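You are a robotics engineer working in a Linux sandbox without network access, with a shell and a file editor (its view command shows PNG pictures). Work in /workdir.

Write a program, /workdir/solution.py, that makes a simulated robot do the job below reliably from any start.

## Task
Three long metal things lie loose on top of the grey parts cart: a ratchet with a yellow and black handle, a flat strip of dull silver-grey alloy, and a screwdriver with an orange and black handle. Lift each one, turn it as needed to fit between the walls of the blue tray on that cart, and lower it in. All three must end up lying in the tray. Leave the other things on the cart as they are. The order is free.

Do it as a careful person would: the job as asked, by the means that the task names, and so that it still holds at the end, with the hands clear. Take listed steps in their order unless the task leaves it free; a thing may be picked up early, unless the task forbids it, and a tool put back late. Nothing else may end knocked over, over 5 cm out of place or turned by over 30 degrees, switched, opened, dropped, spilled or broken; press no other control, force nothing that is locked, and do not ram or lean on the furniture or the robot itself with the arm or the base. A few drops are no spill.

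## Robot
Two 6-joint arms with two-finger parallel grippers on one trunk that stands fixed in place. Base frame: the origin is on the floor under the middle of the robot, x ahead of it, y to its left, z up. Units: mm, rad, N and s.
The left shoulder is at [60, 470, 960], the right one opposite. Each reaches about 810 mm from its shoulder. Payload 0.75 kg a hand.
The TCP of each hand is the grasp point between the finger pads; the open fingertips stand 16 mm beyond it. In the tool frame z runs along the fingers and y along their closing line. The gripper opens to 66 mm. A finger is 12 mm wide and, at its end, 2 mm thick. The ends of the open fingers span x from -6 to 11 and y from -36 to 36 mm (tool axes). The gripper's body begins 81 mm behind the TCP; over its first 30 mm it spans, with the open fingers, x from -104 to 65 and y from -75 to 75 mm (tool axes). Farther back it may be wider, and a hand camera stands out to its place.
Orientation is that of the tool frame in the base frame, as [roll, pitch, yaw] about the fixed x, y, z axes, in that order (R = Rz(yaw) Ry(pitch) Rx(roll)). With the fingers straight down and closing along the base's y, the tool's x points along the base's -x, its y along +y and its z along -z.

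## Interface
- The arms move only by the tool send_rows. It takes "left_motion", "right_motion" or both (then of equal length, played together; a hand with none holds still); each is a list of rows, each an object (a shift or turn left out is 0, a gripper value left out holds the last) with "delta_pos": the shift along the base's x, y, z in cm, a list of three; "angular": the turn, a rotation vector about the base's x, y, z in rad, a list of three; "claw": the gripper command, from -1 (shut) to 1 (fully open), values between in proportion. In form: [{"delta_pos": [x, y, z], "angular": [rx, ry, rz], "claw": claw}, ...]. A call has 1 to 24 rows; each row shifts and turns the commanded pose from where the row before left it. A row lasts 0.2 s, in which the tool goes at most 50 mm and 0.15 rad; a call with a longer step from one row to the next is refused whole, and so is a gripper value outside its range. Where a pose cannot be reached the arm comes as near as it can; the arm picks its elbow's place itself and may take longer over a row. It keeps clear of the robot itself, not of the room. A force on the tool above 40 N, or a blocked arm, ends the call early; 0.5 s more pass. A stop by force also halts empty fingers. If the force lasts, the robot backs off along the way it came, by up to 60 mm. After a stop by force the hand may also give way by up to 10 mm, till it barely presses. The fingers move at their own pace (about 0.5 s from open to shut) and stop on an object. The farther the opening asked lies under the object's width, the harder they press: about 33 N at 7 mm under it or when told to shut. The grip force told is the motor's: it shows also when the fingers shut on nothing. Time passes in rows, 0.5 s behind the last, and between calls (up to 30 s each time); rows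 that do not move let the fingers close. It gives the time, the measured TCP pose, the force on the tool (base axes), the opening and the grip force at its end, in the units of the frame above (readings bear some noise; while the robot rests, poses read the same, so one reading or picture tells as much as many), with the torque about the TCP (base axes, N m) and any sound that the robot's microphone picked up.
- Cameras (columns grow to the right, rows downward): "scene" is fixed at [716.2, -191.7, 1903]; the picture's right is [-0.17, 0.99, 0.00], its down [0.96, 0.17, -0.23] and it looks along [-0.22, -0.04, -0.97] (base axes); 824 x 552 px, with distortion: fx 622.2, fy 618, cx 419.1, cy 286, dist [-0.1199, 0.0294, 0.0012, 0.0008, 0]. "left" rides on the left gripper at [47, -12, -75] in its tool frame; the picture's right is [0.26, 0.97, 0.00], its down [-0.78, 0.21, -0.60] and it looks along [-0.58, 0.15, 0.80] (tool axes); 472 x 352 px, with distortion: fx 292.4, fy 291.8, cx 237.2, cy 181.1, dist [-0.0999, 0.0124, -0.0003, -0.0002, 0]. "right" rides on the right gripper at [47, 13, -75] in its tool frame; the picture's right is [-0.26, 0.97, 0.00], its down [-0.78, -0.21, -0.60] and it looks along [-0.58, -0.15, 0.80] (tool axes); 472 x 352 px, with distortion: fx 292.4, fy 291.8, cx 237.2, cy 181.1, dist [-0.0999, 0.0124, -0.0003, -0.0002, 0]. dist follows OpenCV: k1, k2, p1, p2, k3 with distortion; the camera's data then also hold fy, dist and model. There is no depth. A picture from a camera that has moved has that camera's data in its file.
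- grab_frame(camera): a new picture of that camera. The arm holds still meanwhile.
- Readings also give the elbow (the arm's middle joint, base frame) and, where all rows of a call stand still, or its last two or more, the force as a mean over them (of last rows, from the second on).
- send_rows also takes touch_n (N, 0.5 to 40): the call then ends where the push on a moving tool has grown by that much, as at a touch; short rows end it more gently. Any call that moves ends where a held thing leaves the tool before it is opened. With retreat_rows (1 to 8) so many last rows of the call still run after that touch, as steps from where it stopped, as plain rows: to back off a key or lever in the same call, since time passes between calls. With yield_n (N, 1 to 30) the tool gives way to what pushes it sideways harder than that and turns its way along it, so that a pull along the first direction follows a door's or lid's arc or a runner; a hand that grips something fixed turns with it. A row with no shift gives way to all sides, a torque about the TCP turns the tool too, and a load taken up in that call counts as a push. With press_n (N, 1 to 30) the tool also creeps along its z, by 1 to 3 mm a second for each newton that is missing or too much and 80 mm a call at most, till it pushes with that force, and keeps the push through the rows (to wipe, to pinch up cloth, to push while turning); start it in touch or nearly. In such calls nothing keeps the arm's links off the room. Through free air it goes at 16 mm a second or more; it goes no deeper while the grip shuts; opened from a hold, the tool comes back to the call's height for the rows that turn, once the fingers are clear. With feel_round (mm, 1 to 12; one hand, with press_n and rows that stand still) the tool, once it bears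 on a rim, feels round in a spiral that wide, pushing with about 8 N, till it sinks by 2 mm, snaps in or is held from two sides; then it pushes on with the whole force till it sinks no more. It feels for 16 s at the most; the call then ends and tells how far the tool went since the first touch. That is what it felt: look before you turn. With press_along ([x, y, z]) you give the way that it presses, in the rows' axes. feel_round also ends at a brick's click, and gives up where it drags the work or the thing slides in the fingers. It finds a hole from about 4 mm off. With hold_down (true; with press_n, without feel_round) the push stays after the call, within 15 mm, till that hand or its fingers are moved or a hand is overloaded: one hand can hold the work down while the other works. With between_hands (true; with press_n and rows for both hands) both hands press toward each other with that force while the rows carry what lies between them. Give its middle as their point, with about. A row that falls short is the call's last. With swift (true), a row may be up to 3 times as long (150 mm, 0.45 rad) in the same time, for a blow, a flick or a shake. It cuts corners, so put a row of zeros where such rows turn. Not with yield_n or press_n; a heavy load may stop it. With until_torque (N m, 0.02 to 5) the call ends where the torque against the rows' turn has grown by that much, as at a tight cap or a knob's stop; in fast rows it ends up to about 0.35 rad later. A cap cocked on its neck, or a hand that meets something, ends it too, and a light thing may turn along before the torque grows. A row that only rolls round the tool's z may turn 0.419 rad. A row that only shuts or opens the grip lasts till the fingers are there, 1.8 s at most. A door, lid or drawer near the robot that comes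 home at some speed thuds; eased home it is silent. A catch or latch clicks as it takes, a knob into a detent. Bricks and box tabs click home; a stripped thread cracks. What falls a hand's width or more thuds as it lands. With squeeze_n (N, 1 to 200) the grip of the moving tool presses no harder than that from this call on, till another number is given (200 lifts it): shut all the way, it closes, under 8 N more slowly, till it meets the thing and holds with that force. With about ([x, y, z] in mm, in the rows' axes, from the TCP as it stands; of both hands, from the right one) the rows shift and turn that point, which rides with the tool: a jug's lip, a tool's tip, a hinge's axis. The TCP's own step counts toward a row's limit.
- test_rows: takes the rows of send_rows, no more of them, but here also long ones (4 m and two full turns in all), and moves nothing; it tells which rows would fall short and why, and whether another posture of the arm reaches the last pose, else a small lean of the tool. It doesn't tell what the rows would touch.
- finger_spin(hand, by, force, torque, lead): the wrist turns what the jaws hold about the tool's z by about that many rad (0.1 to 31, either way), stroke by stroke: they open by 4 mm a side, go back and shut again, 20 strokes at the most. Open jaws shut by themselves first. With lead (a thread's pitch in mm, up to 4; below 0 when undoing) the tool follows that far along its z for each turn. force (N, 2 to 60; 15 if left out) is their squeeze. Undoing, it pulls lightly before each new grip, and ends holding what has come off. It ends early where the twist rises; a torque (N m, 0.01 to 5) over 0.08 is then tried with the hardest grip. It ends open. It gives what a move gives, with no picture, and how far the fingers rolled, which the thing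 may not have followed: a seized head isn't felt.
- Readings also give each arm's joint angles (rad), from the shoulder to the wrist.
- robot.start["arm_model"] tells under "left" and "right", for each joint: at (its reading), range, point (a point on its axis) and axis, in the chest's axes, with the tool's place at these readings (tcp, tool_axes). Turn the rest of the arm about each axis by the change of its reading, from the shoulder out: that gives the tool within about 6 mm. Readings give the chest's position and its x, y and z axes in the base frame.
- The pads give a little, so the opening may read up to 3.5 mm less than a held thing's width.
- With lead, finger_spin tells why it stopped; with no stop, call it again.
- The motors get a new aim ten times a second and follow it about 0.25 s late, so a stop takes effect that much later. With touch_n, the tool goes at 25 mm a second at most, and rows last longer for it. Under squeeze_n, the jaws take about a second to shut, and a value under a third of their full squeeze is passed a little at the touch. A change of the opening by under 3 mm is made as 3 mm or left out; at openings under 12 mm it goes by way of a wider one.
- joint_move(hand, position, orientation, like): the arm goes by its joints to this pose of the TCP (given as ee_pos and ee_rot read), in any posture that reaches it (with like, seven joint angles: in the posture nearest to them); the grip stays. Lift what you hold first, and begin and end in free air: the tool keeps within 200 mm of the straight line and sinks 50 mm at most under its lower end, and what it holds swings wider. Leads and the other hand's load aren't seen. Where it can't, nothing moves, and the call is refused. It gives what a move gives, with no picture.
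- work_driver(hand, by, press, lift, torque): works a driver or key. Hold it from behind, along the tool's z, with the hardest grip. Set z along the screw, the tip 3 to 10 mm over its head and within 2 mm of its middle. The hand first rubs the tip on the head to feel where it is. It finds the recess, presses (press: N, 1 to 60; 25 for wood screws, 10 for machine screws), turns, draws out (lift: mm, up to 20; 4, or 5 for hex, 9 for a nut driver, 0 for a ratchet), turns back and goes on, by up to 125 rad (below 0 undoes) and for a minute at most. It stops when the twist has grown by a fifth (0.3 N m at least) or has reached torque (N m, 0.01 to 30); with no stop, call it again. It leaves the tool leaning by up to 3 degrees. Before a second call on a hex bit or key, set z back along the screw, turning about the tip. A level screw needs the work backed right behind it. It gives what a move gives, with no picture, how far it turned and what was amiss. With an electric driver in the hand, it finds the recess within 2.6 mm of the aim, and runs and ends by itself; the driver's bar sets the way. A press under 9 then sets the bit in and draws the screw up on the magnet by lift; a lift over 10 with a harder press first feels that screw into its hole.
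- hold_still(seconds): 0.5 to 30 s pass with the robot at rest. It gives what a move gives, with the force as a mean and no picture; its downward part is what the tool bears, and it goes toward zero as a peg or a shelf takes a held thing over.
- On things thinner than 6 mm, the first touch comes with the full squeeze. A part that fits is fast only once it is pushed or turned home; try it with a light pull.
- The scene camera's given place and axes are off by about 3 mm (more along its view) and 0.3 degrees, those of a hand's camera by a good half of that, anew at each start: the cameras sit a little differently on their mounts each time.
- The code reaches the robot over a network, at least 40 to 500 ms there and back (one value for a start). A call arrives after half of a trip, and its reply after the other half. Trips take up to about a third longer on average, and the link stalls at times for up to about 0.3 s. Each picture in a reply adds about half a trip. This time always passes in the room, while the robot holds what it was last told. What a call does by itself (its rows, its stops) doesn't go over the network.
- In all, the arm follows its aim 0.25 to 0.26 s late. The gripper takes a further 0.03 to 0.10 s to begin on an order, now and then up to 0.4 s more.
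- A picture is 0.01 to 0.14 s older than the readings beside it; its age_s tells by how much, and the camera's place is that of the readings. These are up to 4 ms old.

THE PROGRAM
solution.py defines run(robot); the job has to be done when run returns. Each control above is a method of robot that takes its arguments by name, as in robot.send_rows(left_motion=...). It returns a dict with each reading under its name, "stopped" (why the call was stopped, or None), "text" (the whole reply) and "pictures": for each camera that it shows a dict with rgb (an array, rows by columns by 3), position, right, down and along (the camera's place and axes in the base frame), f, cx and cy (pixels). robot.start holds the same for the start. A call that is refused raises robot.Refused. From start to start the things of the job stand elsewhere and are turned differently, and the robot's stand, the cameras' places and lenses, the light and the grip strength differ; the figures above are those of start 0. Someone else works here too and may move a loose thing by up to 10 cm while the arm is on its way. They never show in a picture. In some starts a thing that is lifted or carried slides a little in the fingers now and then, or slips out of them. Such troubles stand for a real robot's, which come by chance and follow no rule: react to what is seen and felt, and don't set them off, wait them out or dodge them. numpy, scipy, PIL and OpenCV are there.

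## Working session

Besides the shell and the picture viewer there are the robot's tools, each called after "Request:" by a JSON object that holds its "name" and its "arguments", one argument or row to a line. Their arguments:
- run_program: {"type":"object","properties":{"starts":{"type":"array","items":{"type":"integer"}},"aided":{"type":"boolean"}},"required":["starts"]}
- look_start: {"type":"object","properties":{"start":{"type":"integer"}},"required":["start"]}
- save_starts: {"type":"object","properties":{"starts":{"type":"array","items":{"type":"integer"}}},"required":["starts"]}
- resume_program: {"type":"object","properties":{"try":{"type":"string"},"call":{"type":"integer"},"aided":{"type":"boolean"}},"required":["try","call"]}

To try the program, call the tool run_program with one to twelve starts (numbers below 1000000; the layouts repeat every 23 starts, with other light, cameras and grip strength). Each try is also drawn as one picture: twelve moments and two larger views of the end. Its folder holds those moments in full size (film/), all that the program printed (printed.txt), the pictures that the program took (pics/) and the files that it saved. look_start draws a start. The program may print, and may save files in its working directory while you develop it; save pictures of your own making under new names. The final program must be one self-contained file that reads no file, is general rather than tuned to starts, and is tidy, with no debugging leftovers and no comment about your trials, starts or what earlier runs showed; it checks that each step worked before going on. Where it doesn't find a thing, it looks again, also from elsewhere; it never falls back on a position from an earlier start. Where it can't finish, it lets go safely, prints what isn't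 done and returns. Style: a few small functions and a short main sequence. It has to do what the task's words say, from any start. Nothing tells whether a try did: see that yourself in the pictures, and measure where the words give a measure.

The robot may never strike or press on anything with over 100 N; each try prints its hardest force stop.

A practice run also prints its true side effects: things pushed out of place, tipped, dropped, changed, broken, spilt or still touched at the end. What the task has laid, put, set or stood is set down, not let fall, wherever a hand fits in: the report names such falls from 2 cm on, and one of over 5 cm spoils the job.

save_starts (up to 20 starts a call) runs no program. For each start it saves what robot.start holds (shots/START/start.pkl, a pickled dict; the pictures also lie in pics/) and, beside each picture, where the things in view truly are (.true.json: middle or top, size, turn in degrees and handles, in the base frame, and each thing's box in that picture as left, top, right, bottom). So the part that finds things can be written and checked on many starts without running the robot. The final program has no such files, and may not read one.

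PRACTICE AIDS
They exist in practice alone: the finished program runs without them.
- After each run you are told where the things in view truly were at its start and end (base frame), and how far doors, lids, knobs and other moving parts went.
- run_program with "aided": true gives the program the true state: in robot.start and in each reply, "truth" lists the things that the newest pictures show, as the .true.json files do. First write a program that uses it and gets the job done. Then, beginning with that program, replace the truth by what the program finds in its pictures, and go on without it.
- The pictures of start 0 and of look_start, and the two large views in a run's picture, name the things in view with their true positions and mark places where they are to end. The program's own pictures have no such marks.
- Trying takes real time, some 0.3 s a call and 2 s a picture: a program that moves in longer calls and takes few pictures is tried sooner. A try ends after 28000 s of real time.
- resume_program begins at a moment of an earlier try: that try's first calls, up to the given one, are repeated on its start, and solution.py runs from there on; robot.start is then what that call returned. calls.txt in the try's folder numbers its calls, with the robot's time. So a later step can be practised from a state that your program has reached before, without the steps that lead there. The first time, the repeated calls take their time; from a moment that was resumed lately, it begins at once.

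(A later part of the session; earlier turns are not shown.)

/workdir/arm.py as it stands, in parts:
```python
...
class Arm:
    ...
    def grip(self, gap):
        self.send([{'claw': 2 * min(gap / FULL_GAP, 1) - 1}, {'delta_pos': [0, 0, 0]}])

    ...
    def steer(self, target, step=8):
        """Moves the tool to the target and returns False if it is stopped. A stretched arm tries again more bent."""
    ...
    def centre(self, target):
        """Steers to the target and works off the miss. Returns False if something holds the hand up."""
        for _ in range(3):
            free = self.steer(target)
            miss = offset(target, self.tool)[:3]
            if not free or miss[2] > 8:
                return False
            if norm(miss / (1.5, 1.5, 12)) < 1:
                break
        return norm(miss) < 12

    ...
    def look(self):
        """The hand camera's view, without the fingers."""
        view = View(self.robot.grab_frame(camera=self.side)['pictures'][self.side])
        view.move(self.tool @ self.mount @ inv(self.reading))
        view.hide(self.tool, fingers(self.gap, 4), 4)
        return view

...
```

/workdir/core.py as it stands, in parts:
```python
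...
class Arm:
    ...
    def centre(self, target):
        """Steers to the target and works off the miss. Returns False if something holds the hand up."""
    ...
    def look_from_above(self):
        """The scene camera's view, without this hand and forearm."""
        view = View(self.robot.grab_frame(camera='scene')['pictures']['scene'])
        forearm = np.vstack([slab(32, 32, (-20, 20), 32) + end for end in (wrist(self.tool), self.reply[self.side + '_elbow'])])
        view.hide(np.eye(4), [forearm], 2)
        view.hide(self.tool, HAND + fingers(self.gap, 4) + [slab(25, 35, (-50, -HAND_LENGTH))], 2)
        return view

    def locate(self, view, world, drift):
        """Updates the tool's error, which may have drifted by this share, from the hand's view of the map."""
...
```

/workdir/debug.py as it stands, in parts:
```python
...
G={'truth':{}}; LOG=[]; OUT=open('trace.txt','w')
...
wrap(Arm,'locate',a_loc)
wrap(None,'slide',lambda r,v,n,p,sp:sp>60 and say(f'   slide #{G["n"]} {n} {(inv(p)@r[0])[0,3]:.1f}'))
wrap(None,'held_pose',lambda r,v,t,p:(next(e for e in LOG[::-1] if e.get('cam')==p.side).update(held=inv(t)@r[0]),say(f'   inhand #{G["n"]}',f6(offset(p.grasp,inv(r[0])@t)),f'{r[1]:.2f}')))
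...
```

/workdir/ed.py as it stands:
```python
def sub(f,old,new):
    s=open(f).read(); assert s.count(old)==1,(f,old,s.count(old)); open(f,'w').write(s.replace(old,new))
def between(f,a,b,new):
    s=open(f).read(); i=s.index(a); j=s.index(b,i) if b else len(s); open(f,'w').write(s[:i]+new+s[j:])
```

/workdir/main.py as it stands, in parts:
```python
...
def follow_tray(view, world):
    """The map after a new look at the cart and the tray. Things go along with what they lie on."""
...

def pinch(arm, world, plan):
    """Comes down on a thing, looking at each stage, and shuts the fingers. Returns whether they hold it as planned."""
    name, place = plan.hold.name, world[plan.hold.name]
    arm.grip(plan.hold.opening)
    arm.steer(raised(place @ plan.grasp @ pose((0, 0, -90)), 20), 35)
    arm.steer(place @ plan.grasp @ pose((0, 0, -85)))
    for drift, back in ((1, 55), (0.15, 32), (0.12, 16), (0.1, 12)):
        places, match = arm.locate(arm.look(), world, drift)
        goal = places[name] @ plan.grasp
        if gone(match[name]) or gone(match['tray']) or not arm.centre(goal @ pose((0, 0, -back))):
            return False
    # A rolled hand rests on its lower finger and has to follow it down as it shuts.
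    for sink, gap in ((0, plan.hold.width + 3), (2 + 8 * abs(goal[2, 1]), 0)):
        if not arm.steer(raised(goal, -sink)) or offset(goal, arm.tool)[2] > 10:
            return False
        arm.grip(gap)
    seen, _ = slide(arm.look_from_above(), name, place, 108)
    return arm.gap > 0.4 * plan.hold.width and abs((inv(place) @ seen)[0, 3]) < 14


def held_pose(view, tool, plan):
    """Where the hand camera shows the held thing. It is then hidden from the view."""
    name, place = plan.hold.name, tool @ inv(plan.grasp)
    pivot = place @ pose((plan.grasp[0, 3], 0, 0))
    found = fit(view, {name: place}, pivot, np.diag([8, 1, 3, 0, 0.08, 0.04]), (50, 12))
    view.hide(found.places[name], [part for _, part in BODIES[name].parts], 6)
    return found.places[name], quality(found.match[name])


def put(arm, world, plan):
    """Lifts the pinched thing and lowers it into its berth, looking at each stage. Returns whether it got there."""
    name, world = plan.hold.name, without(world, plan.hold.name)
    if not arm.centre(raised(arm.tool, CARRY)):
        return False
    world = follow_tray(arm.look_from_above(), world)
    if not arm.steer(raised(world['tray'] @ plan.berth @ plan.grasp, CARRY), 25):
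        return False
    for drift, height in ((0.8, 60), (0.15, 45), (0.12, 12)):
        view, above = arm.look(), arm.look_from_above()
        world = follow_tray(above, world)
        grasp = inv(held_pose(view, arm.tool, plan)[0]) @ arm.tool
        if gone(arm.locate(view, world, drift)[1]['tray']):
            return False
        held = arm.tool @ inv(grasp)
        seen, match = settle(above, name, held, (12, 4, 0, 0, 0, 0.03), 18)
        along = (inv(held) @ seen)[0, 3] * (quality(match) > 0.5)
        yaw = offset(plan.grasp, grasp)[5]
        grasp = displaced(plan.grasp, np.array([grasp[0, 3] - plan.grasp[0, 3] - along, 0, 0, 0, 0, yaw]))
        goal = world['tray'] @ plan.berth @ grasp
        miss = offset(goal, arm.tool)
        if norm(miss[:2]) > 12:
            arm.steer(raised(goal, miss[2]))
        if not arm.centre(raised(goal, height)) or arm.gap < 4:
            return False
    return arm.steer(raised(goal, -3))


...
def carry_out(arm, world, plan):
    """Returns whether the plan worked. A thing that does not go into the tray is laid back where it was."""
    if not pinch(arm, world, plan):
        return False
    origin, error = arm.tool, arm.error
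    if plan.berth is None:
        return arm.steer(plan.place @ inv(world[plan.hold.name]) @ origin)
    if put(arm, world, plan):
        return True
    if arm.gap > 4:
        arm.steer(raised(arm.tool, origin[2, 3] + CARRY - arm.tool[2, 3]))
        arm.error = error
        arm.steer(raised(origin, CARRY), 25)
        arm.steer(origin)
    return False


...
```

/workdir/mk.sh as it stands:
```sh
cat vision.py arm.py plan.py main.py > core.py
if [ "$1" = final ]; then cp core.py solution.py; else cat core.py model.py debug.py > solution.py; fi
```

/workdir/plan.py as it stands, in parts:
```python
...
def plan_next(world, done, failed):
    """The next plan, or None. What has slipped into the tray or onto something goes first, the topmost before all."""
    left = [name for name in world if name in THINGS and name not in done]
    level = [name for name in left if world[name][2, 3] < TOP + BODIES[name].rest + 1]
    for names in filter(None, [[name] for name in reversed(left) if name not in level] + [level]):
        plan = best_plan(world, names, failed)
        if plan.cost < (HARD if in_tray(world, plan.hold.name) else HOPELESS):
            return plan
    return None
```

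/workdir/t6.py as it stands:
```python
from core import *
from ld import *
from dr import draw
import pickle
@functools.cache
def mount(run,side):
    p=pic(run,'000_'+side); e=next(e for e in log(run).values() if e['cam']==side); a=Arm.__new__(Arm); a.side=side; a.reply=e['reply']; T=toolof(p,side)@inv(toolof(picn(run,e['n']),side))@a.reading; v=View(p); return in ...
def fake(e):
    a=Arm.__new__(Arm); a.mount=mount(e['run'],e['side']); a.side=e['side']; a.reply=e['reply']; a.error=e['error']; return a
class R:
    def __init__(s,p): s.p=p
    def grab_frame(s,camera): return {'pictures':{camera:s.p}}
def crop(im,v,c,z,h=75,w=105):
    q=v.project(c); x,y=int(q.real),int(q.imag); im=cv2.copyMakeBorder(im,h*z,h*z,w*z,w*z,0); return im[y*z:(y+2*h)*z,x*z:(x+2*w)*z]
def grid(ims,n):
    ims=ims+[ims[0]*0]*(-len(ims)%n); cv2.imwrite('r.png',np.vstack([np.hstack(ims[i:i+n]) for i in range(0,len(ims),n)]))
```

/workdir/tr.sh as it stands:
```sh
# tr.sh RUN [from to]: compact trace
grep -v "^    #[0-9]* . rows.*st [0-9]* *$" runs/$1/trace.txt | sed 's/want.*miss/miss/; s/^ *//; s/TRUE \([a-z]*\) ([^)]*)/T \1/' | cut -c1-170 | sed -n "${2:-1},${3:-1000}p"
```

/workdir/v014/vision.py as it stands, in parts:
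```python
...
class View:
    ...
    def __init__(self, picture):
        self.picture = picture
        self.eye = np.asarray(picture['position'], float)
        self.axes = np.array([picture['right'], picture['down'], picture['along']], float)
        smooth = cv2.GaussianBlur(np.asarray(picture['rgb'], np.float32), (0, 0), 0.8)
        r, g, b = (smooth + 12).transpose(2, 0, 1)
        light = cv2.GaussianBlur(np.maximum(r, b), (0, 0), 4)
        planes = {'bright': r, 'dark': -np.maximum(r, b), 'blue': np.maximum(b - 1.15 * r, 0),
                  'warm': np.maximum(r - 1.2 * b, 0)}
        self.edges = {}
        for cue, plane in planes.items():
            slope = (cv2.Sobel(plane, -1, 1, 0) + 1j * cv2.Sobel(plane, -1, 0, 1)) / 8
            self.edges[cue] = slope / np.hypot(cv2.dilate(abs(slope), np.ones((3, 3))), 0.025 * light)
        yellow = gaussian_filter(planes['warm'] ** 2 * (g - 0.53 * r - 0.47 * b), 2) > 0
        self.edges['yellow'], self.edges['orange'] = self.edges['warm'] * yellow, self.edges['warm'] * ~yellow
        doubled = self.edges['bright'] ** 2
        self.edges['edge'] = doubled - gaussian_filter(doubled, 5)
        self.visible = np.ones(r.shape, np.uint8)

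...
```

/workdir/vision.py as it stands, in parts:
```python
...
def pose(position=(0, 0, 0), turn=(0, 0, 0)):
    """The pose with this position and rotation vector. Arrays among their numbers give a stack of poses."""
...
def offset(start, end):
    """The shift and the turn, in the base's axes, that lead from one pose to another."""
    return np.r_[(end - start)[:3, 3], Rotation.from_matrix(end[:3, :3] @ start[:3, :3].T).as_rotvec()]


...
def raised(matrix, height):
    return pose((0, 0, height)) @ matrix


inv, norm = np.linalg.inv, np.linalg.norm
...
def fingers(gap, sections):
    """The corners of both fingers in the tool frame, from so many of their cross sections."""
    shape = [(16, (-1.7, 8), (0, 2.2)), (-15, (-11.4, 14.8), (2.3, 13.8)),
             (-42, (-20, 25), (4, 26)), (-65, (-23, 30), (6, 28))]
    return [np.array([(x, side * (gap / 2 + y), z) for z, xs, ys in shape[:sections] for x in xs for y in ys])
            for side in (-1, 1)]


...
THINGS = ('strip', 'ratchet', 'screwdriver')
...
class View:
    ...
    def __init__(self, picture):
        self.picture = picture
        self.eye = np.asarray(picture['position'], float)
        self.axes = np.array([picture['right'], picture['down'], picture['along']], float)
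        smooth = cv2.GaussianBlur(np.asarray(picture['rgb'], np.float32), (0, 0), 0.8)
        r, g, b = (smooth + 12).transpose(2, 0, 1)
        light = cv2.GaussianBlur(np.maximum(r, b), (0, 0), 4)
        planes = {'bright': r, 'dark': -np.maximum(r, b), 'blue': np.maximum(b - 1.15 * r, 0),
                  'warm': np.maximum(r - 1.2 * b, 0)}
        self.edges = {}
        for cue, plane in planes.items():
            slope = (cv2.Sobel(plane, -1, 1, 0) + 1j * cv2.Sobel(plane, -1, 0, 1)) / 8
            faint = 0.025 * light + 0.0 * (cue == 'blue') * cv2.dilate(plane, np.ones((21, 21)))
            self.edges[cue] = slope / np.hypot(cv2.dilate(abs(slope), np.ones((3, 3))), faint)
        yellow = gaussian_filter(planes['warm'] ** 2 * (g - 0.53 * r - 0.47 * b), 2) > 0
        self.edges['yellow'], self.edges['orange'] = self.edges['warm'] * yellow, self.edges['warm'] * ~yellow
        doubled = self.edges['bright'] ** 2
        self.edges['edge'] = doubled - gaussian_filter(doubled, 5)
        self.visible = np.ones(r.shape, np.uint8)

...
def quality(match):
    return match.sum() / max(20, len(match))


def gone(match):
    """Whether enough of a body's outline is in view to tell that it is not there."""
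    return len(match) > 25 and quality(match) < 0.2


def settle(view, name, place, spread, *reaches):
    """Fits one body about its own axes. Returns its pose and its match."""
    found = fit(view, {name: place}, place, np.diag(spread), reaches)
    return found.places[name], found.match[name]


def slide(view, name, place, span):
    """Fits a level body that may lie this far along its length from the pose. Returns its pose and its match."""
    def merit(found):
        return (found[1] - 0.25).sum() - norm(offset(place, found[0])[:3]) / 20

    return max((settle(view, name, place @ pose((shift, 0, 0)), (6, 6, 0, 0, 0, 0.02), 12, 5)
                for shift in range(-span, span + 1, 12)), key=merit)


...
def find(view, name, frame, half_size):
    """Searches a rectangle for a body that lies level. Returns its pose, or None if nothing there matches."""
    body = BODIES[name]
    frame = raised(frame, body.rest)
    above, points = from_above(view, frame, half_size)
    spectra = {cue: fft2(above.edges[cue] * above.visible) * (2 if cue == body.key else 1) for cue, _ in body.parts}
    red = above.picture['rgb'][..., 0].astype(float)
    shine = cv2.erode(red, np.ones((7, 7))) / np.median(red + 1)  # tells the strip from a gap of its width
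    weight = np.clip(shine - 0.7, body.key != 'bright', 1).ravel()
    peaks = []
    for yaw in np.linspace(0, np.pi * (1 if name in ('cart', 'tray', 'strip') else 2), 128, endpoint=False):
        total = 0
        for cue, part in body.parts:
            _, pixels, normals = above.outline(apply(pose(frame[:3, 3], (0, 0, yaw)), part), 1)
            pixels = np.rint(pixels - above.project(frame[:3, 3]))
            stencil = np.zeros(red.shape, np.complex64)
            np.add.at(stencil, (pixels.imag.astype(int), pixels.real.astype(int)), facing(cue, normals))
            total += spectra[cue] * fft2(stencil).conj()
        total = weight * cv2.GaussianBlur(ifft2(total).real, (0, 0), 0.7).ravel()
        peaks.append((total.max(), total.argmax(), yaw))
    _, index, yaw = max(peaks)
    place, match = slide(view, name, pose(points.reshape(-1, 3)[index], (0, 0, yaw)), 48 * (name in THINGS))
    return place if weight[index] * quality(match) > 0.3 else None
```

```bash
cd /workdir && python - <<'E'
from ed import *
sub('vision.py',"""            faint = 0.025 * light + 0.0 * (cue == 'blue') * cv2.dilate(plane, np.ones((21, 21)))
""","")
sub('vision.py',"np.ones((3, 3))), faint)","np.ones((3, 3))), 0.025 * light)")
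sub('vision.py',"48 * (name in THINGS)","108 * (name == 'strip')")
sub('vision.py',"(6, 6, 0, 0, 0, 0.02), 12, 5)","(7, 7, 0, 0, 0, 0.02), 14, 5)")
sub('main.py',"        if gone(arm.locate(view, world, drift)[1]['tray']):\n            return False\n","        arm.locate(view, world, drift)\n")
sub('main.py',"""        if gone(match[name]) or gone(match['tray']) or not arm.centre(goal @ pose((0, 0, -back))):
""","""        if gone(match['tray']) and norm(follow_tray(arm.look_from_above(), world)['tray'] - world['tray']) > 8:
            return False
        if gone(match[name]) or not arm.centre(goal @ pose((0, 0, -back))):
""")
E
sh mk.sh; awk '/PLAN #3 /{p=1} /PLAN #24/{p=0} /PLAN #103/{p=1} /PLAN #129/{p=0} p' runs/018_start38/trace.txt | sed 's/want.*miss/miss/; s/^ *//; s/TRUE \([a-z]*\) ([^)]*)/T \1/; s/slack \[[^]]*\]//' | grep -v "^find" | awk '/^miss/{printf " %s",$0;next}{printf "\n%s",$0}' | cut -c1-150
```

```text
PLAN #3 strip  35.2 l1 s  50 p -26 at   0   0 | st 567 tw  -32 r  -0 c  0 | st 542 tw  117 r  20 c 12
#4 l rows 2 z 277.6  F [10.3 -1.7  7.2] gap 38.9 st 388  
#5 l rows 23 z 105.5  F [-22.7  11.7  -2.1] gap 38.9 st 550   miss [-0.1 1.6 -15.8 | 1.1 2.3 -0.5]
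#6 l rows 5 z 94.8  F [ 27.1 -11.3  -2.1] gap 38.9 st 544   miss [1.1 -0.8 -2.0 | 0.0 0.1 -0.2]
locate #7 err [0.4 -0.1 -0.8 | 1.6 -1.1 -0.3] car 0.89/127 tra 0.37/64 str 0.80/141
#8 l rows 6 z 71.1  F [-21.7  10.9   2. ] gap 38.9 st 547   miss [-1.1 0.0 1.3 | -0.1 -0.5 -0.2]
T strip uvz [ 96.1 157.1   7. ] yaw 0.0 tilt 0 z 0.0..14.0
locate #9 err [-1.8 -1.4 -2.9 | 1.7 -1.5 -0.1] car 0.83/122 tra 0.35/65 str 0.28/160
#10 l rows 4 z 48.8  F [-26.2  10.5   1.5] gap 38.9 st 561   miss [-0.9 1.3 -1.2 | -0.2 0.3 0.0]
#11 l rows 1 z 49.8  F [-27.   13.1   0.5] gap 38.9 st 562   miss [0.1 -0.6 -0.2 | 0.0 -0.1 0.1]
locate #12 err [-2.8 -1.4 -3.6 | 1.8 -1.9 0.1] car 0.83/125 tra 0.36/66 str 0.26/171
#13 l rows 3 z 35.0  F [-26.5  12.7   1.6] gap 38.9 st 567   miss [-1.3 0.2 -0.5 | -0.1 0.0 -0.1]
locate #14 err [-3.3 -0.9 -4.3 | 1.6 -1.9 0.0] car 0.82/125 tra 0.59/46 str 0.31/183
#15 l rows 2 z 33.5  F [-29.4  13.7   3.4] gap 38.9 st 572   miss [0.3 -0.8 1.6 | 0.1 0.1 -0.1]
#16 l rows 2 z 28.7  F [-27.5  12.4   8.9] gap 38.6 st 575   miss [-0.2 -4.4 7.6 | -0.4 -0.6 0.1]
#17 l rows 2 z 28.7  F [-26.4  10.9   7.7] gap 34.5 st 575  
#18 l rows 2 z 28.2  F [10.7 -9.5 14.5] gap 35.1 st 575   miss [1.1 -4.7 9.1 | -0.9 -0.7 0.0]
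#19 l rows 2 z 28.8  F [12.5 -8.  14.3] gap 0.0 st 575  
T strip uvz [ 97.3 165.1   8. ] yaw -2.0 tilt 2 z 0.0..15.0
slide #20 strip -58.1
pinch False 20
#21 l rows 2 z 29.3  F [ 5.5 -2.6  0.9] gap 8.1 st 575  left hand out of reach, approached as far as the arm can: row 1 (row 1: the arm can't take tha
#22 l rows 11 z 110.2  F [ 23.5 -10.7  -3. ] gap 8.1 st 549   miss [-1.4 6.9 -21.2 | -0.6 -1.3 -0.1]
#23 l rows 21 z 291.8  F [12.3 -3.4  6.1] gap 8.1 st 399   miss [3.5 -2.7 19.8 | 1.9 -3.3 -0.0]
T strip uvz [ 84.9 167.2   7. ] yaw -2.0 tilt 0 z 0.0..14.0
PLAN #103 strip  68.2 l0 s  95 p -29 PULL  70   2 | st 565 tw  141 r   3 c  1 | st 504 tw  130 r   3 c  1
#104 l rows 2 z 291.7  F [ 2.7 -0.1  2.4] gap 38.9 st 398  
#105 l rows 24 z 149.5  F [-13.7   5.9  -0.5] gap 38.9 st 500  
#106 l rows 9 z 103.1  F [-25.5  11.1  -1.9] gap 38.9 st 567   miss [-2.5 1.7 -16.1 | 4.9 7.6 -0.2]
#107 l rows 16 z 93.0  F [ 26.9 -12.5  -2.1] gap 38.9 st 541   miss [2.0 1.2 -1.8 | 0.4 0.2 1.0]
locate #108 err [0.6 0.2 2.6 | 0.3 -1.4 -0.4] car 0.84/81 tra 0.40/95 str 0.86/89 rat 0.31/17
#109 l rows 6 z 69.0  F [-22.5  10.5   1.5] gap 38.9 st 547   miss [-3.6 -0.4 0.6 | -0.2 -0.2 -0.6]
#110 l rows 2 z 68.3  F [-25.4  10.4  -0.1] gap 38.9 st 551   miss [0.6 0.5 -0.1 | 0.1 0.1 0.2]
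locate #111 err [1.6 -0.2 2.3 | 0.3 -0.9 -0.5] car 0.77/89 tra 0.43/101 str 0.87/107
#112 l rows 4 z 48.5  F [-22.9  10.8   4. ] gap 38.9 st 555   miss [-0.5 -0.7 0.2 | -0.1 -0.1 -0.1]
locate #113 err [2.5 -0.1 2.1 | 0.2 -0.5 -0.4] car 0.72/98 tra 0.43/108 str 0.82/126
#114 l rows 3 z 33.8  F [-23.4  12.    3.3] gap 38.9 st 559   miss [0.1 0.7 -0.4 | -0.1 0.2 -0.1]
locate #115 err [2.7 -0.3 2.0 | 0.2 -0.3 -0.3] car 0.89/33 tra 0.42/107 str 0.80/143
#116 l rows 1 z 33.5  F [-9.3  5.8  4.4] gap 38.9 st 560   miss [2.1 -1.5 3.3 | -0.2 -0.7 0.3]
#117 l rows 1 z 25.9  F [ 4.5 -2.8  4. ] gap 38.9 st 559   miss [-2.6 1.5 -4.3 | 0.1 0.7 -0.1]
#118 l rows 2 z 33.2  F [-10.6   5.7  -4.4] gap 38.9 st 561   miss [2.7 -1.8 3.0 | 0.0 -0.6 0.3]
#119 l rows 3 z 22.7  F [-23.2  11.6   7.3] gap 38.6 st 563   miss [-1.4 -0.3 3.0 | -0.1 -0.2 -0.3]
#120 l rows 2 z 21.7  F [-4.1  2.3  4.4] gap 33.6 st 563  
#121 l rows 2 z 19.7  F [-26.8  12.6   6.8] gap 33.1 st 564   miss [-1.0 -0.6 2.4 | -0.0 0.3 -0.1]
#122 l rows 2 z 19.6  F [-4.3  2.5  6.6] gap 31.3 st 564  
slide #123 strip 1.9
pinch True 123
#124 l rows 20 z 21.7  F [ 23.9 -12.5  -4.3] gap 31.3 st 503   miss [-0.1 -3.1 2.1 | -0.1 -0.5 -0.7]
#125 l rows 2 z 22.2  F [11.3 -7.5 -4.3] gap 39.1 st 502  
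#126 l rows 15 z 117.1  F [16.5 -8.2 -5.2] gap 39.1 st 492   miss [1.0 4.3 -6.3 | 0.2 1.0 0.6]
#127 l rows 24 z 265.8  F [12.9 -4.1  4.3] gap 39.1 st 381  
#128 l rows 3 z 285.7  F [10.1 -3.7  4. ] gap 39.1 st 381   miss [2.1 -0.5 13.7 | -4.5 -7.4 0.4]
T ratchet uvz [-65.9  -3.1  20. ] yaw -90.0 tilt 0 z 4.0..37.0
T tray uvz [-0.  0. 23.] yaw -52.0 tilt 0 z 0.0..45.0
T strip uvz [ 32.5 165.    7. ] yaw -3.0 tilt 0 z 0.0..14.0
T screwdriver uvz [45.7  4.9 19. ] yaw 89.0 tilt 0 z 4.0..35.0
```

```bash
cd /workdir && cat > tb.sh <<'E'
# tb.sh RUN planA planB : full trace between two plans
awk "/PLAN #$2 /{p=1} /PLAN #$3 /{p=0} p" runs/$1/trace.txt | sed 's/want.*miss/miss/; s/^ *//; s/TRUE \([a-z]*\) ([^)]*)/T \1/; s/slack \[[^]]*\]//; s/rows //' | grep -v "^find" | awk '/^miss/{sub(/ \|.*/,"]");printf " %s",$0;next}{printf "\n%s",$0}' | tr -s ' ' | cut -c1-130
E
sh tb.sh 018_start36 68 114
```

```text
PLAN #68 ratch 17.5 l0 s 34 p 25 at 1 42 | st 569 tw -81 r 24 c 4 | st 483 tw -73 r 2 c 5
#69 l 2 z 289.6 F [11.6 -3.2 6.4] gap 28.1 st 398 
#70 l 24 z 142.6 F [-15.4 7.7 -0.9] gap 28.1 st 477 
#71 l 9 z 96.7 F [-21.1 11.6 -1. ] gap 28.1 st 540 miss [-2.3 0.4 -19.5]
#72 l 6 z 92.2 F [ 23.4 -11.4 -2.8] gap 28.1 st 534 miss [0.8 0.6 0.2]
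locate #73 err [7.3 9.3 10.5 | -8.4 2.1 5.3] car 0.60/65 tra 0.67/70 rat 0.74/18
#74 l 14 z 66.1 F [-22.6 13.8 0.5] gap 28.1 st 551 miss [-1.5 0.8 -0.8]
#75 l 1 z 65.7 F [-22.8 12.6 0.2] gap 28.1 st 553 miss [0.7 0.5 -1.2]
T ratchet uvz [147.7 -36.3 16. ] yaw -88.0 tilt 0 z 0.0..33.0
locate #76 err [8.0 10.3 12.1 | -8.1 3.2 4.9] car 0.66/55 tra 0.45/73 rat 0.74/43
#77 l 4 z 49.0 F [-18.5 12.3 3.1] gap 28.1 st 556 miss [-0.9 -0.4 1.2]
locate #78 err [8.5 11.4 12.4 | -7.8 3.2 4.9] car 0.73/54 tra 0.43/64 rat 0.73/52
#79 l 3 z 34.9 F [-23.8 16.1 3.6] gap 28.1 st 565 miss [-1.0 0.6 0.2]
T ratchet uvz [149.8 -37.1 16. ] yaw -90.0 tilt 0 z 0.0..33.0
locate #80 err [7.5 12.2 12.3 | -7.7 3.3 4.9] car 0.76/52 tra 0.28/39 rat 0.70/67
#81 l 2 z 33.3 F [-22.7 14.3 5.3] gap 26.8 st 571 miss [1.3 -0.3 1.4]
#82 l 3 z 28.2 F [-21.6 16.4 6.2] gap 28.8 st 577 miss [3.5 -0.0 6.3]
#83 l 2 z 28.8 F [-11.9 10.3 5. ] gap 27.0 st 577 
#84 l 3 z 26.7 F [ 22.2 -10.7 12.9] gap 27.1 st 575 miss [4.4 -0.9 10.0]
#85 l 2 z 26.7 F [ 22.3 -11.1 13.2] gap 27.0 st 575 
T ratchet uvz [161.9 -38. 17. ] yaw -91.0 tilt 13 z -4.0..39.0
slide #86 ratchet 82.1
pinch False 86
#87 l 2 z 26.6 F [ 9.3 -2.8 12.3] gap 34.0 st 575 
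#88 l 10 z 106.1 F [ 21.5 -14.6 -3.3] gap 34.9 st 547 miss [-7.4 0.4 -17.5]
#89 l 24 z 261.0 F [12.2 -4.5 3.5] gap 34.9 st 398 
#90 l 4 z 289.4 F [ 9.3 -2.5 4.1] gap 34.9 st 396 miss [1.5 -1.8 17.4]
T ratchet uvz [151.9 -37.9 16. ] yaw -88.0 tilt 0 z 0.0..33.0
T tray uvz [ 0. 0. 23.] yaw -3.0 tilt 0 z 0.0..45.0
T screwdriver uvz [11.2 -3.4 19. ] yaw 82.0 tilt 22 z -1.0..40.0
PLAN #91 ratch 34.8 l1 s -67 p 29 PULL -80 0 | st 566 tw 91 r 20 c 5 | st 542 tw 78 r 20 c 6
#92 l 2 z 289.5 F [ 7.6 -1. -0.1] gap 42.0 st 396 
#93 l 24 z 113.5 F [-17.2 7.3 -0.4] gap 42.0 st 520 
#94 l 2 z 100.9 F [-19.7 9.3 0.6] gap 42.0 st 539 miss [-1.8 1.2 -16.5]
#95 l 7 z 91.9 F [ 6.1 -2.6 6.2] gap 42.0 st 534 miss [-0.3 0.4 -1.4]
locate #96 err [6.9 5.4 12.7 | -4.6 2.0 6.2] car 0.35/8 tra 0.57/103 str 0.86/85 rat 0.50/63
#97 l 12 z 68.2 F [-21.6 10.7 1.7] gap 42.0 st 544 miss [-0.9 -0.0 0.5]
locate #98 err [6.9 6.5 13.0 | -4.5 2.2 6.5] tra 0.54/107 str 0.84/28 rat 0.52/67
#99 l 4 z 47.6 F [-21.5 11.4 3.4] gap 42.0 st 555 miss [-1.7 0.5 -1.3]
#100 l 1 z 49.1 F [-21.2 11.5 2.9] gap 42.0 st 556 miss [1.3 -0.2 0.2]
locate #101 err [7.3 6.9 13.8 | -4.6 2.2 6.3] tra 0.53/118 rat 0.46/82
#102 l 3 z 35.4 F [-23.8 11.9 4. ] gap 42.0 st 561 miss [-0.7 0.8 -0.2]
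locate #103 err [8.0 7.5 15.8 | -4.9 2.4 6.3] tra 0.59/77 rat 0.52/90
#104 l 2 z 32.0 F [-7.2 4. 2.5] gap 42.0 st 564 miss [0.9 -0.6 1.3]
#105 l 2 z 23.9 F [-23.4 13.1 4.3] gap 41.9 st 569 miss [0.7 1.7 3.1]
#106 l 2 z 22.3 F [-9.6 6.4 5.6] gap 32.9 st 569 
#107 l 2 z 22.5 F [-5.8 4.4 8.1] gap 32.9 st 569 miss [2.3 -1.7 6.4]
#108 l 2 z 22.0 F [-4.1 4.5 7.3] gap 29.5 st 569 
T ratchet uvz [159.5 -43.7 16. ] yaw -91.0 tilt 1 z 0.0..33.0
slide #109 ratchet 0.5
pinch True 109
#110 l 18 z 22.1 F [ 21.8 -13.1 -4.3] gap 28.9 st 542 miss [-5.2 -7.4 0.1]
#111 l 2 z 23.7 F [20.6 -9. -3.9] gap 36.8 st 542 
#112 l 13 z 115.1 F [21.1 -7.5 -4.5] gap 36.9 st 524 miss [0.4 2.2 -5.8]
#113 l 21 z 288.2 F [10.3 -3.7 5.8] gap 36.9 st 398 miss [2.2 -1.1 16.2]
T ratchet uvz [157.7 29.3 16. ] yaw -89.0 tilt 0 z 0.0..33.0
T tray uvz [-0. 0. 23.] yaw 2.0 tilt 0 z 0.0..45.0
T strip uvz [ 53.3 150.2 7. ] yaw -6.0 tilt 0 z 0.0..14.0
T screwdriver uvz [ 9.9 -3.3 19. ] yaw 82.0 tilt 22 z -1.0..40.0
```

```bash
cd /workdir && export OMP_NUM_THREADS=1 && python vw.py 018_start36 73 80 86 109; grep -n "T.* ratchet\|find.*ratchet" runs/018_start36/trace.txt | cut -c1-130 | head -8
```

```text
1:      TRUE ratchet (635.0, 92.0, 804.0) uvz [ 0.  0. 16.] yaw 0.0 tilt 0 z 0.0..33.0
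12:  find #3 ratchet [   1.2 -160.3   12. ] 179.5 pitch 0
41:      TRUE ratchet (637.0, 92.0, 804.0) uvz [161.4  -0.7  16. ] yaw -91.0 tilt 1 z 0.0..33.0
51:      TRUE ratchet (631.0, 134.0, 804.0) uvz [152.5  40.7  16. ] yaw -90.0 tilt 0 z 0.0..33.0
56:  find #26 ratchet [  43.5 -152.7   12. ] -179.9 pitch 0
135:  find #68 ratchet [  44.4 -154.7   12. ] -179.6 pitch 0
149:      TRUE ratchet (617.0, 55.0, 804.0) uvz [147.7 -36.3  16. ] yaw -88.0 tilt 0 z 0.0..33.0
156:      TRUE ratchet (619.0, 54.0, 804.0) uvz [149.8 -37.1  16. ] yaw -90.0 tilt 0 z 0.0..33.0
```

View /workdir/r.png

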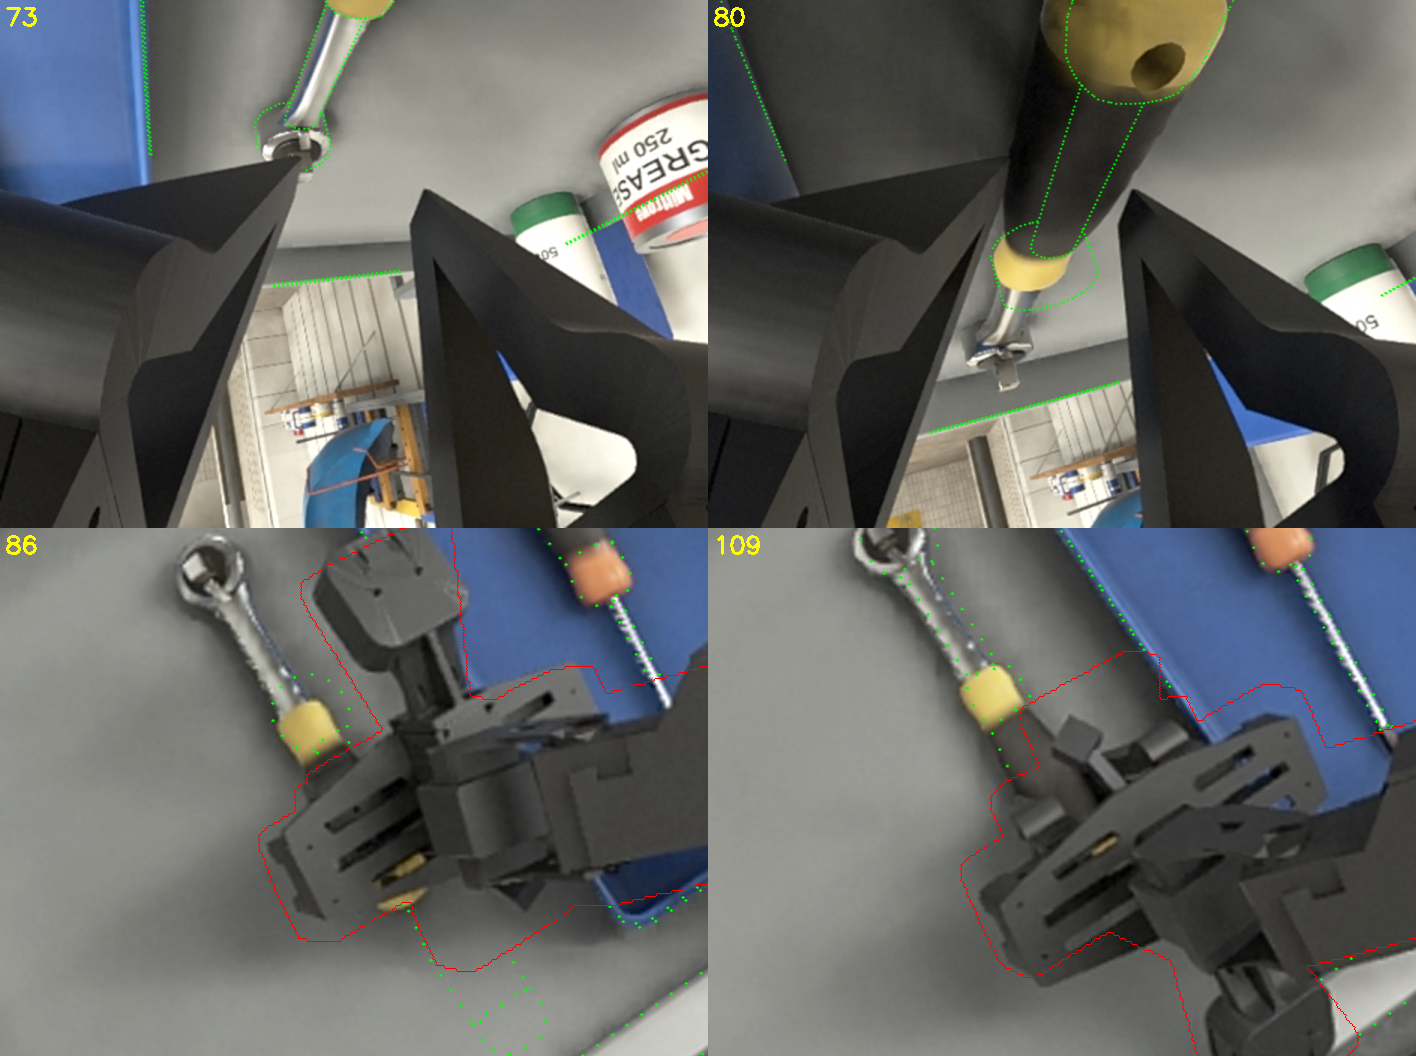

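```bash
cd /workdir && export OMP_NUM_THREADS=1 && cat > mv2.py <<'E'
"""when did things truly move during the approach"""
import sys; from ld import *
for p in sys.argv[1:]:
  for d in sorted(glob.glob(f'runs/{p}*')):
    last=None; k=0
    for n,e in log(d[5:]).items():
        k=k+1 if e['stage'] in('pick','pinch') else 0
        for name,t in e['truth'].items():
            if k and name in last and np.hypot(t[0]-last[name][0],t[1]-last[name][1])>18: print(d[5:],n,'look',k,e['cam'],name,round(np.hypot(t[0]-last[name][0],t[1]-last[name][1])))
        last=e['truth']
E
python mv2.py 010 012 013 014 017 018
```

```text
010_start11 41 look 2 right screwdriver 58
010_start18 10 look 2 left tray 43
010_start19 43 look 2 right ratchet 77
010_start6 41 look 2 left strip 99
012_start13 21 look 5 scene ratchet 47
012_start13 25 look 6 right screwdriver 30
012_start13 118 look 11 scene ratchet 50
013_start19 7 look 1 left tray 30
014_start28 225 look 5 scene tray 18
014_start28 225 look 5 scene strip 18
014_start29 103 look 2 left strip 30
014_start31 83 look 1 right ratchet 69
014_start33 36 look 2 right screwdriver 58
014_start37 11 look 3 left strip 93
018_start36 76 look 2 left ratchet 80
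018_start38 9 look 2 left strip 60
018_start42 46 look 1 left screwdriver 30
018_start46 83 look 1 right ratchet 56
```

```bash
cd /workdir && grep -H -B1 -A0 "left the tool" runs/01[0-9]*/trace.txt | grep -v "^--" | sed 's/runs\///; s/\/trace.txt//; s/slack \[[^]]*\]//; s/: the held.*//; s/want.*miss/miss/' | tr -s ' ' | cut -c1-130; grep -H "gap" runs/018_start39/trace.txt | sed -n '40,46p;60,68p' | sed 's/slack \[[^]]*\]//' | tr -s ' '| cut -c28-110
```

```text
010_start11- slide #60 screwdriver -0.7 guess in tray [-158. -95.7 15. ]
010_start11: #61 r rows 21 z 57.4 F [-5.9 -7.2 -0.9] gap 0.0 st 465 stopped in row 10 (right hand)
010_start13- slide #22 ratchet -0.8 guess in tray [ 2.1 -162.8 12. ]
010_start13: #23 l rows 11 z 36.5 F [ 13.3 -10.1 2.3] gap 0.0 st 583 stopped in row 4 (left hand)
010_start15- slide #16 strip 0.1 guess in tray [174.9 -40.2 7. ]
010_start15: #17 l rows 14 z 75.6 F [-21. 10.5 -2.8] gap 0.0 st 578 stopped in row 11 (left hand)
012_start19- pinch True 15
012_start19: #16 l rows 13 z 75.2 F [-10.8 3.2 -1.5] gap 0.0 st 571 stopped in row 10 (left hand)
012_start19- pinch True 118
012_start19: #119 r rows 17 z 71.1 F [-6.5 -4.8 -1. ] gap 0.0 st 561 stopped in row 12 (right hand)
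014_start26- pinch True 19
014_start26: #20 l rows 11 z 54.4 F [ 2.3 -5.3 1.6] gap 0.0 st 536 stopped in row 5 (left hand)
014_start26- pinch True 39
014_start26: #40 l rows 12 z 56.6 F [ 4. -4.1 0.9] gap 0.0 st 528 stopped in row 6 (left hand)
014_start28- pinch True 19
014_start28: #20 l rows 12 z 65.9 F [ 1.6 -1. 0.2] gap 0.0 st 575 stopped in row 8 (left hand)
014_start28- pinch True 41
014_start28: #42 l rows 12 z 71.9 F [-1.2 0.3 0.2] gap 0.0 st 570 stopped in row 10 (left hand)
014_start28- pinch True 205
014_start28: #206 l rows 3 z 30.3 F [-11.9 7.7 0.1] gap 0.0 st 579 stopped in row 3 (left hand)
014_start29- pinch True 91
014_start29: #92 l rows 12 z 100.7 F [-5.3 1. -1.6] gap 0.0 st 558 stopped in row 12 (left hand)
014_start33- #25 l rows 24 z 110.4 F [-17.2 16.3 -2.2] gap 21.7 st 555 
014_start33: #26 l rows 16 z 110.3 F [-8.9 7.5 -2.2] gap 0.0 st 555 stopped in row 1 (left hand)
017_start33- pinch True 60
017_start33: #61 r rows 17 z 80.2 F [-2.5 -5. -1. ] gap 0.0 st 552 stopped in row 13 (right hand)
017_start33- pinch True 85
017_start33: #86 r rows 14 z 92.6 F [-5. -3.7 -1.5] gap 0.0 st 579 stopped in row 14 (right hand)
018_start39- pinch True 59
018_start39: #60 r rows 18 z 79.4 F [ -8.5 -10.9 -1.6] gap 0.0 st 570 stopped in row 15 (right hand)
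018_start40- TRUE screwdriver (395.0, -116.0, 888.0) uvz [ 39.8 -176.2 100. ] yaw 0.0 tilt 0 z 84.0..116.0
018_start40: #66 r rows 24 z 103.8 F [-2.4 -1.9 -0.6] gap 0.0 st 530 stopped in row 9 (right hand)
 #58 r rows 2 z 23.6 F [-21.3 -22.6 8.5] gap 15.9 st 564 
 #60 r rows 18 z 79.4 F [ -8.5 -10.9 -1.6] gap 0.0 st 570 stopped in row 15 (right 
 #61 r rows 2 z 79.2 F [-12. -13.2 -2.4] gap 8.1 st 570 
 #62 r rows 12 z 171.9 F [17.7 17.5 -0.4] gap 8.1 st 559 
 #63 r rows 22 z 292.7 F [11.4 3.9 5.4] gap 8.1 st 399 
 #65 r rows 2 z 292.9 F [1.7 1.5 1.4] gap 28.1 st 399 
 #66 r rows 24 z 97.3 F [-11.9 -15.3 1. ] gap 28.1 st 520 
 #88 r rows 2 z 103.3 F [-6.4 -8.4 -9.7] gap 15.6 st 575 
 #89 r rows 7 z 98.1 F [ 3.4 5. -1.4] gap 15.6 st 568 
 #90 r rows 18 z 25.8 F [5. 5. 2.8] gap 15.6 st 559 
 #91 r rows 2 z 25.2 F [2.9 3. 2. ] gap 23.7 st 559 
 #92 r rows 12 z 128.9 F [18. 19.7 -3. ] gap 23.7 st 541 
 #93 r rows 22 z 290.2 F [ 0. 1.3 -9.3] gap 23.7 st 399 
 #95 r rows 2 z 290.8 F [ 0.5 1.3 -9.2] gap 27.6 st 400 
 #96 r rows 24 z 97.9 F [-15.3 -14. -0.6] gap 27.6 st 513 
 #97 r rows 4 z 91.6 F [-11.3 -10.7 2.2] gap 27.6 st 514 
```

```bash
cd /workdir && grep -A14 "#82 r rows\|#81 r rows" runs/018_start39/trace.txt | head -22 | tr -s ' ' | cut -c1-200
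```

```text
 #81 r rows 19 z 88.0 slack [ 3. -22. -9. 4.] F [ -1.8 -1.7 -12.4] gap 15.6 st 571 
 want [0.0 0.0 84.0 | 0.0 0.0 0.0] miss [-1.3 -1.3 -17.9 | -1.0 1.4 -0.1]
 #82 r rows 3 z 104.7 slack [ 3. -22. 9. -4.] F [23.5 26.1 -5. ] gap 15.6 st 571 
 want [1.3 1.3 17.9 | 1.0 -1.4 0.1] miss [1.0 -0.4 -1.2 | -0.0 0.1 -0.2]
 TRUE ratchet (575.0, 1.0, 887.0) uvz [154.9 -0.6 99. ] yaw -91.0 tilt 1 z 81.0..117.0
 #84 r rows 7 z 112.9 slack [ 3. -22. -9. 4.] F [ -0.7 -2.5 -11.8] gap 15.6 st 572 
 want [-85.9 56.0 5.8 | 7.2 13.2 1.8] miss [1.9 -0.6 2.4 | -0.2 -0.3 -0.1]
 TRUE ratchet (489.0, 58.0, 894.0) uvz [ 52.2 -10.5 106. ] yaw -89.0 tilt 16 z 82.0..129.0
 inhand #86 [-6.9 0.1 1.5 | -0.0 -1.2 -0.4] 0.64
 locate #86 err [-5.1 -2.7 -0.8 | 0.0 1.3 0.0] car 0.32/7 tra 0.75/48 scr 0.42/42
 scene fit [-1.2 2.1 0.0 | -0.0 -0.0 -1.0] 0.43/51 at [ -9.9 -52.6 100.7]
 #87 r rows 6 z 96.8 slack [ 3. 22. -9. -4.] F [3.5 1.9 5.2] gap 15.6 st 572 
 want [3.2 4.6 -26.0 | 0.0 0.1 -1.4] miss [0.7 0.8 10.6 | 0.9 -0.9 -0.1]
 put False 87
 #88 r rows 2 z 103.3 slack [ 3. -22. -9. 4.] F [-6.4 -8.4 -9.7] gap 15.6 st 575 
 want [0.0 0.0 9.1 | 0.0 0.0 0.0] miss [-2.2 -0.1 -2.6 | -0.4 0.8 -0.0]
 #89 r rows 7 z 98.1 slack [-3. 4. 9. -4.] F [ 3.4 5. -1.4] gap 15.6 st 568 
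```

```bash
cd /workdir && export OMP_NUM_THREADS=1 && python - <<'E'
from ed import *
sub('arm.py',"""        for _ in range(3):
            free = self.steer(target)
            miss = offset(target, self.tool)[:3]
            if not free or miss[2] > 8:
                return False
            if norm(miss / (1.5, 1.5, 12)) < 1:""","""        for friction in (15, 8, 8):
            free = self.steer(target)
            miss = offset(target, self.tool)[:3]
            if not free or miss[2] > friction:
                return False
            if norm(miss / (1.5, 1.5, 8)) < 1:""")
between('vision.py','def gone(','def settle(','''def gone(name, match):
    """Whether enough of a thing's outline is in view to tell that it is not there."""
    return len(match) > 25 and quality(match) < (0.45 if name == 'strip' else 0.2)


''')
between('main.py','def pinch(','def held_pose(','''def disturbed(arm, world, name):
    """Whether the scene camera shows that the tray has been moved, or the thing along its length."""
    view = arm.look_from_above()
    along = (inv(world[name]) @ slide(view, name, world[name], 108)[0])[0, 3]
    return max(abs(along), norm(offset(world['tray'], follow_tray(view, world)['tray']))) > 14


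def pinch(arm, world, plan):
    """Comes down on a thing, looking at each stage, and shuts the fingers. Returns whether they hold it as planned."""
    name, goal = plan.hold.name, world[plan.hold.name] @ plan.grasp
    arm.grip(plan.hold.opening)
    arm.steer(raised(goal @ pose((0, 0, -90)), 20), 35)
    arm.steer(goal @ pose((0, 0, -85)))
    for drift, back in ((1, 55), (0.15, 32), (0.12, 16), (0.1, 12)):
        places, match = arm.locate(arm.look(), world, drift)
        if gone(name, match[name]) or back == 16 and disturbed(arm, world, name):
            return False
        goal = places[name] @ plan.grasp
        if not arm.centre(goal @ pose((0, 0, -back))):
            return False
    # A rolled hand rests on its lower finger and has to follow it down as it shuts.
    for sink, gap in ((0, plan.hold.width + 3), (2 + 8 * abs(goal[2, 1]), 0)):
        if not arm.steer(raised(goal, -sink)) or offset(goal, arm.tool)[2] > 10:
            return False
        arm.grip(gap)
    return arm.gap > 0.4 * plan.hold.width and not disturbed(arm, world, name)


''')
sub('main.py',"""        return arm.steer(plan.place @ inv(world[plan.hold.name]) @ origin)
""","""        goal = plan.place @ inv(world[plan.hold.name]) @ origin
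        return all([arm.steer(raised(origin, 12)), arm.steer(raised(goal, 12)), arm.steer(goal)])
""")
between('plan.py',"    for names in filter(None, [[name]","        plan = best_plan","""    groups = [[name] for name in reversed(left) if name not in level] + [level]
    for names in sorted(filter(None, groups), key=lambda group: sum(plan.hold.name in group for plan in failed) // 4):
""")
sub('debug.py',"lambda r,v,n,p,sp:sp>60 and","lambda r,v,n,p,sp:G['stage']=='pinch' and")
E
sh mk.sh; python -c "import solution"; for n in strip ratchet screwdriver; do python sg.py $n 018 | grep -v "^018 32" | sed "s/[]['(),]//g" | cut -c5-; done; cat runs/01[0-9]*/trace.txt | grep -o "slide #[0-9]* [a-z]* [-0-9.]*" | awk '($4>4||$4<-4){printf "%s ",$4} END{print NR}'
```

```text
34 l1 s  52 p -27 missz 1.9 tcp-centre 11 tilt 2 inhand 2.3 4.6 -1.9  31.7
35 l1 s  56 p -25 missz 1.0 tcp-centre 11 tilt 1 inhand 0.4 4.4 -1.4  31.6
36 l1 s -61 p   1 missz 1.7 tcp-centre 15 tilt 4 inhand -7.1 -5.8 -0.6  31.5
38 l0 s  46 p -24 missz 6.2 tcp-centre 16 tilt 3 inhand 3.9 -1.8 2.6  32.2
39 l1 s  25 p  -5 missz 3.8 tcp-centre 15 tilt 0 inhand -2.5 -2.5 3.7  31.3
40 l1 s  47 p -11 missz 0.3 tcp-centre 10 tilt 0 inhand 4.6 1.8 -1.4  31.2
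41 l1 s  37 p  -6 missz 3.0 tcp-centre 13 tilt 1 inhand 8.4 -5.1 0.3  31.4
42 l1 s  40 p -13 missz 3.9 tcp-centre 14 tilt 0 inhand -6.6 -2.1 0.1  31.3
44 l1 s  44 p -19 missz -0.6 tcp-centre 12 tilt 4 inhand 0.6 -0.3 2.3  31.4
45 l1 s  40 p -11 missz 0.2 tcp-centre 11 tilt 1 inhand 9.5 -2.2 8.1  31.5
46 l1 s  49 p -20 missz 2.1 tcp-centre 10 tilt 4 inhand 3.4 -0.3 5.5  31.3
34 r1 s  32 p -28 missz 6.8 tcp-centre 4 tilt 2 inhand -4.9 1.6 -0.4  15.8
35 r1 s  32 p -28 missz 7.0 tcp-centre 5 tilt 3 inhand -7.7 2.2 -1.6  15.9
36 l1 s  31 p  28 missz -1.2 tcp-centre -2 tilt 3 inhand -4.4 3.1 0.1  15.4
38 r1 s  33 p -25 missz 6.3 tcp-centre 4 tilt 4 inhand -6.8 4.4 -2.4  15.1
39 r1 s  34 p -29 missz 7.6 tcp-centre 277 tilt 0 inhand  LOST 15.9
39 r1 s  36 p -29 missz 6.0 tcp-centre 6 tilt 1 inhand -6.9 1.5 -1.2  15.6
39 r1 s  35 p -26 missz 6.8 tcp-centre 6 tilt 1 inhand -1.8 2.9 -0.7  15.4
40 r1 s  34 p -26 missz 6.6 tcp-centre 5 tilt 2 inhand -6.8 1.4 -0.7  15.6
41 l0 s  32 p  -0 missz 9.3 tcp-centre 7 tilt 8 inhand 0.3 1.6 1.0  14.9
42 r1 s  34 p -34 missz 4.9 tcp-centre 2 tilt 4 inhand -6.0 4.2 -5.3  15.5
44 r1 s  32 p -23 missz 7.2 tcp-centre 6 tilt 1 inhand -7.1 3.4 -1.7  15.5
45 r1 s  33 p -27 missz 5.6 tcp-centre 4 tilt 3 inhand 0.3 3.0 -1.9  15.3
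46 r1 s  33 p -35 missz 7.4 tcp-centre 4 tilt 2 inhand -4.8 3.7 -6.3  15.5
34 r0 s -42 p  22 missz 0.4 tcp-centre 5 tilt 0 inhand -1.5 -2.0 -1.7  31.0
35 r0 s -43 p  18 missz 0.7 tcp-centre 5 tilt 1 inhand -0.2 -2.2 -0.9  31.3
36 r0 s -41 p  17 missz -0.4 tcp-centre 4 tilt 0 inhand -2.7 -2.5 -1.6  30.6
38 r0 s -41 p  17 missz 1.0 tcp-centre 6 tilt 0 inhand -2.3 -0.8 -1.3  31.0
39 l0 s -40 p   8 missz 2.3 tcp-centre 6 tilt 2 inhand -1.2 3.3 -3.4  31.3
40 r0 s -41 p  16 missz 0.9 tcp-centre 4 tilt 0 inhand  LOST 30.4
40 r0 s -39 p  20 missz 2.7 tcp-centre 13 tilt 173 inhand 1.3 -0.8 -3.2  29.6
41 l0 s -40 p  -0 missz 2.3 tcp-centre 5 tilt 1 inhand 1.5 -0.7 -1.2  31.4
42 l0 s -42 p   6 missz 5.9 tcp-centre 8 tilt 1 inhand 1.8 3.1 -4.5  30.4
44 r0 s -41 p  16 missz 1.2 tcp-centre 4 tilt 4 inhand -3.2 -2.2 -2.9  30.7
45 l0 s -41 p  15 missz -1.5 tcp-centre 1 tilt 2 inhand -4.4 -3.3 -1.2  30.9
46 l0 s -40 p   8 missz 2.2 tcp-centre 6 tilt 1 inhand 1.7 -0.6 -1.5  30.1
46.9 44.5 -47.0 -45.3 -47.7 -45.3 -50.3 -36.6 -34.3 -34.4 47.9 -45.3 -25.5 -26.8 82.1 -58.1 12.0 161
```

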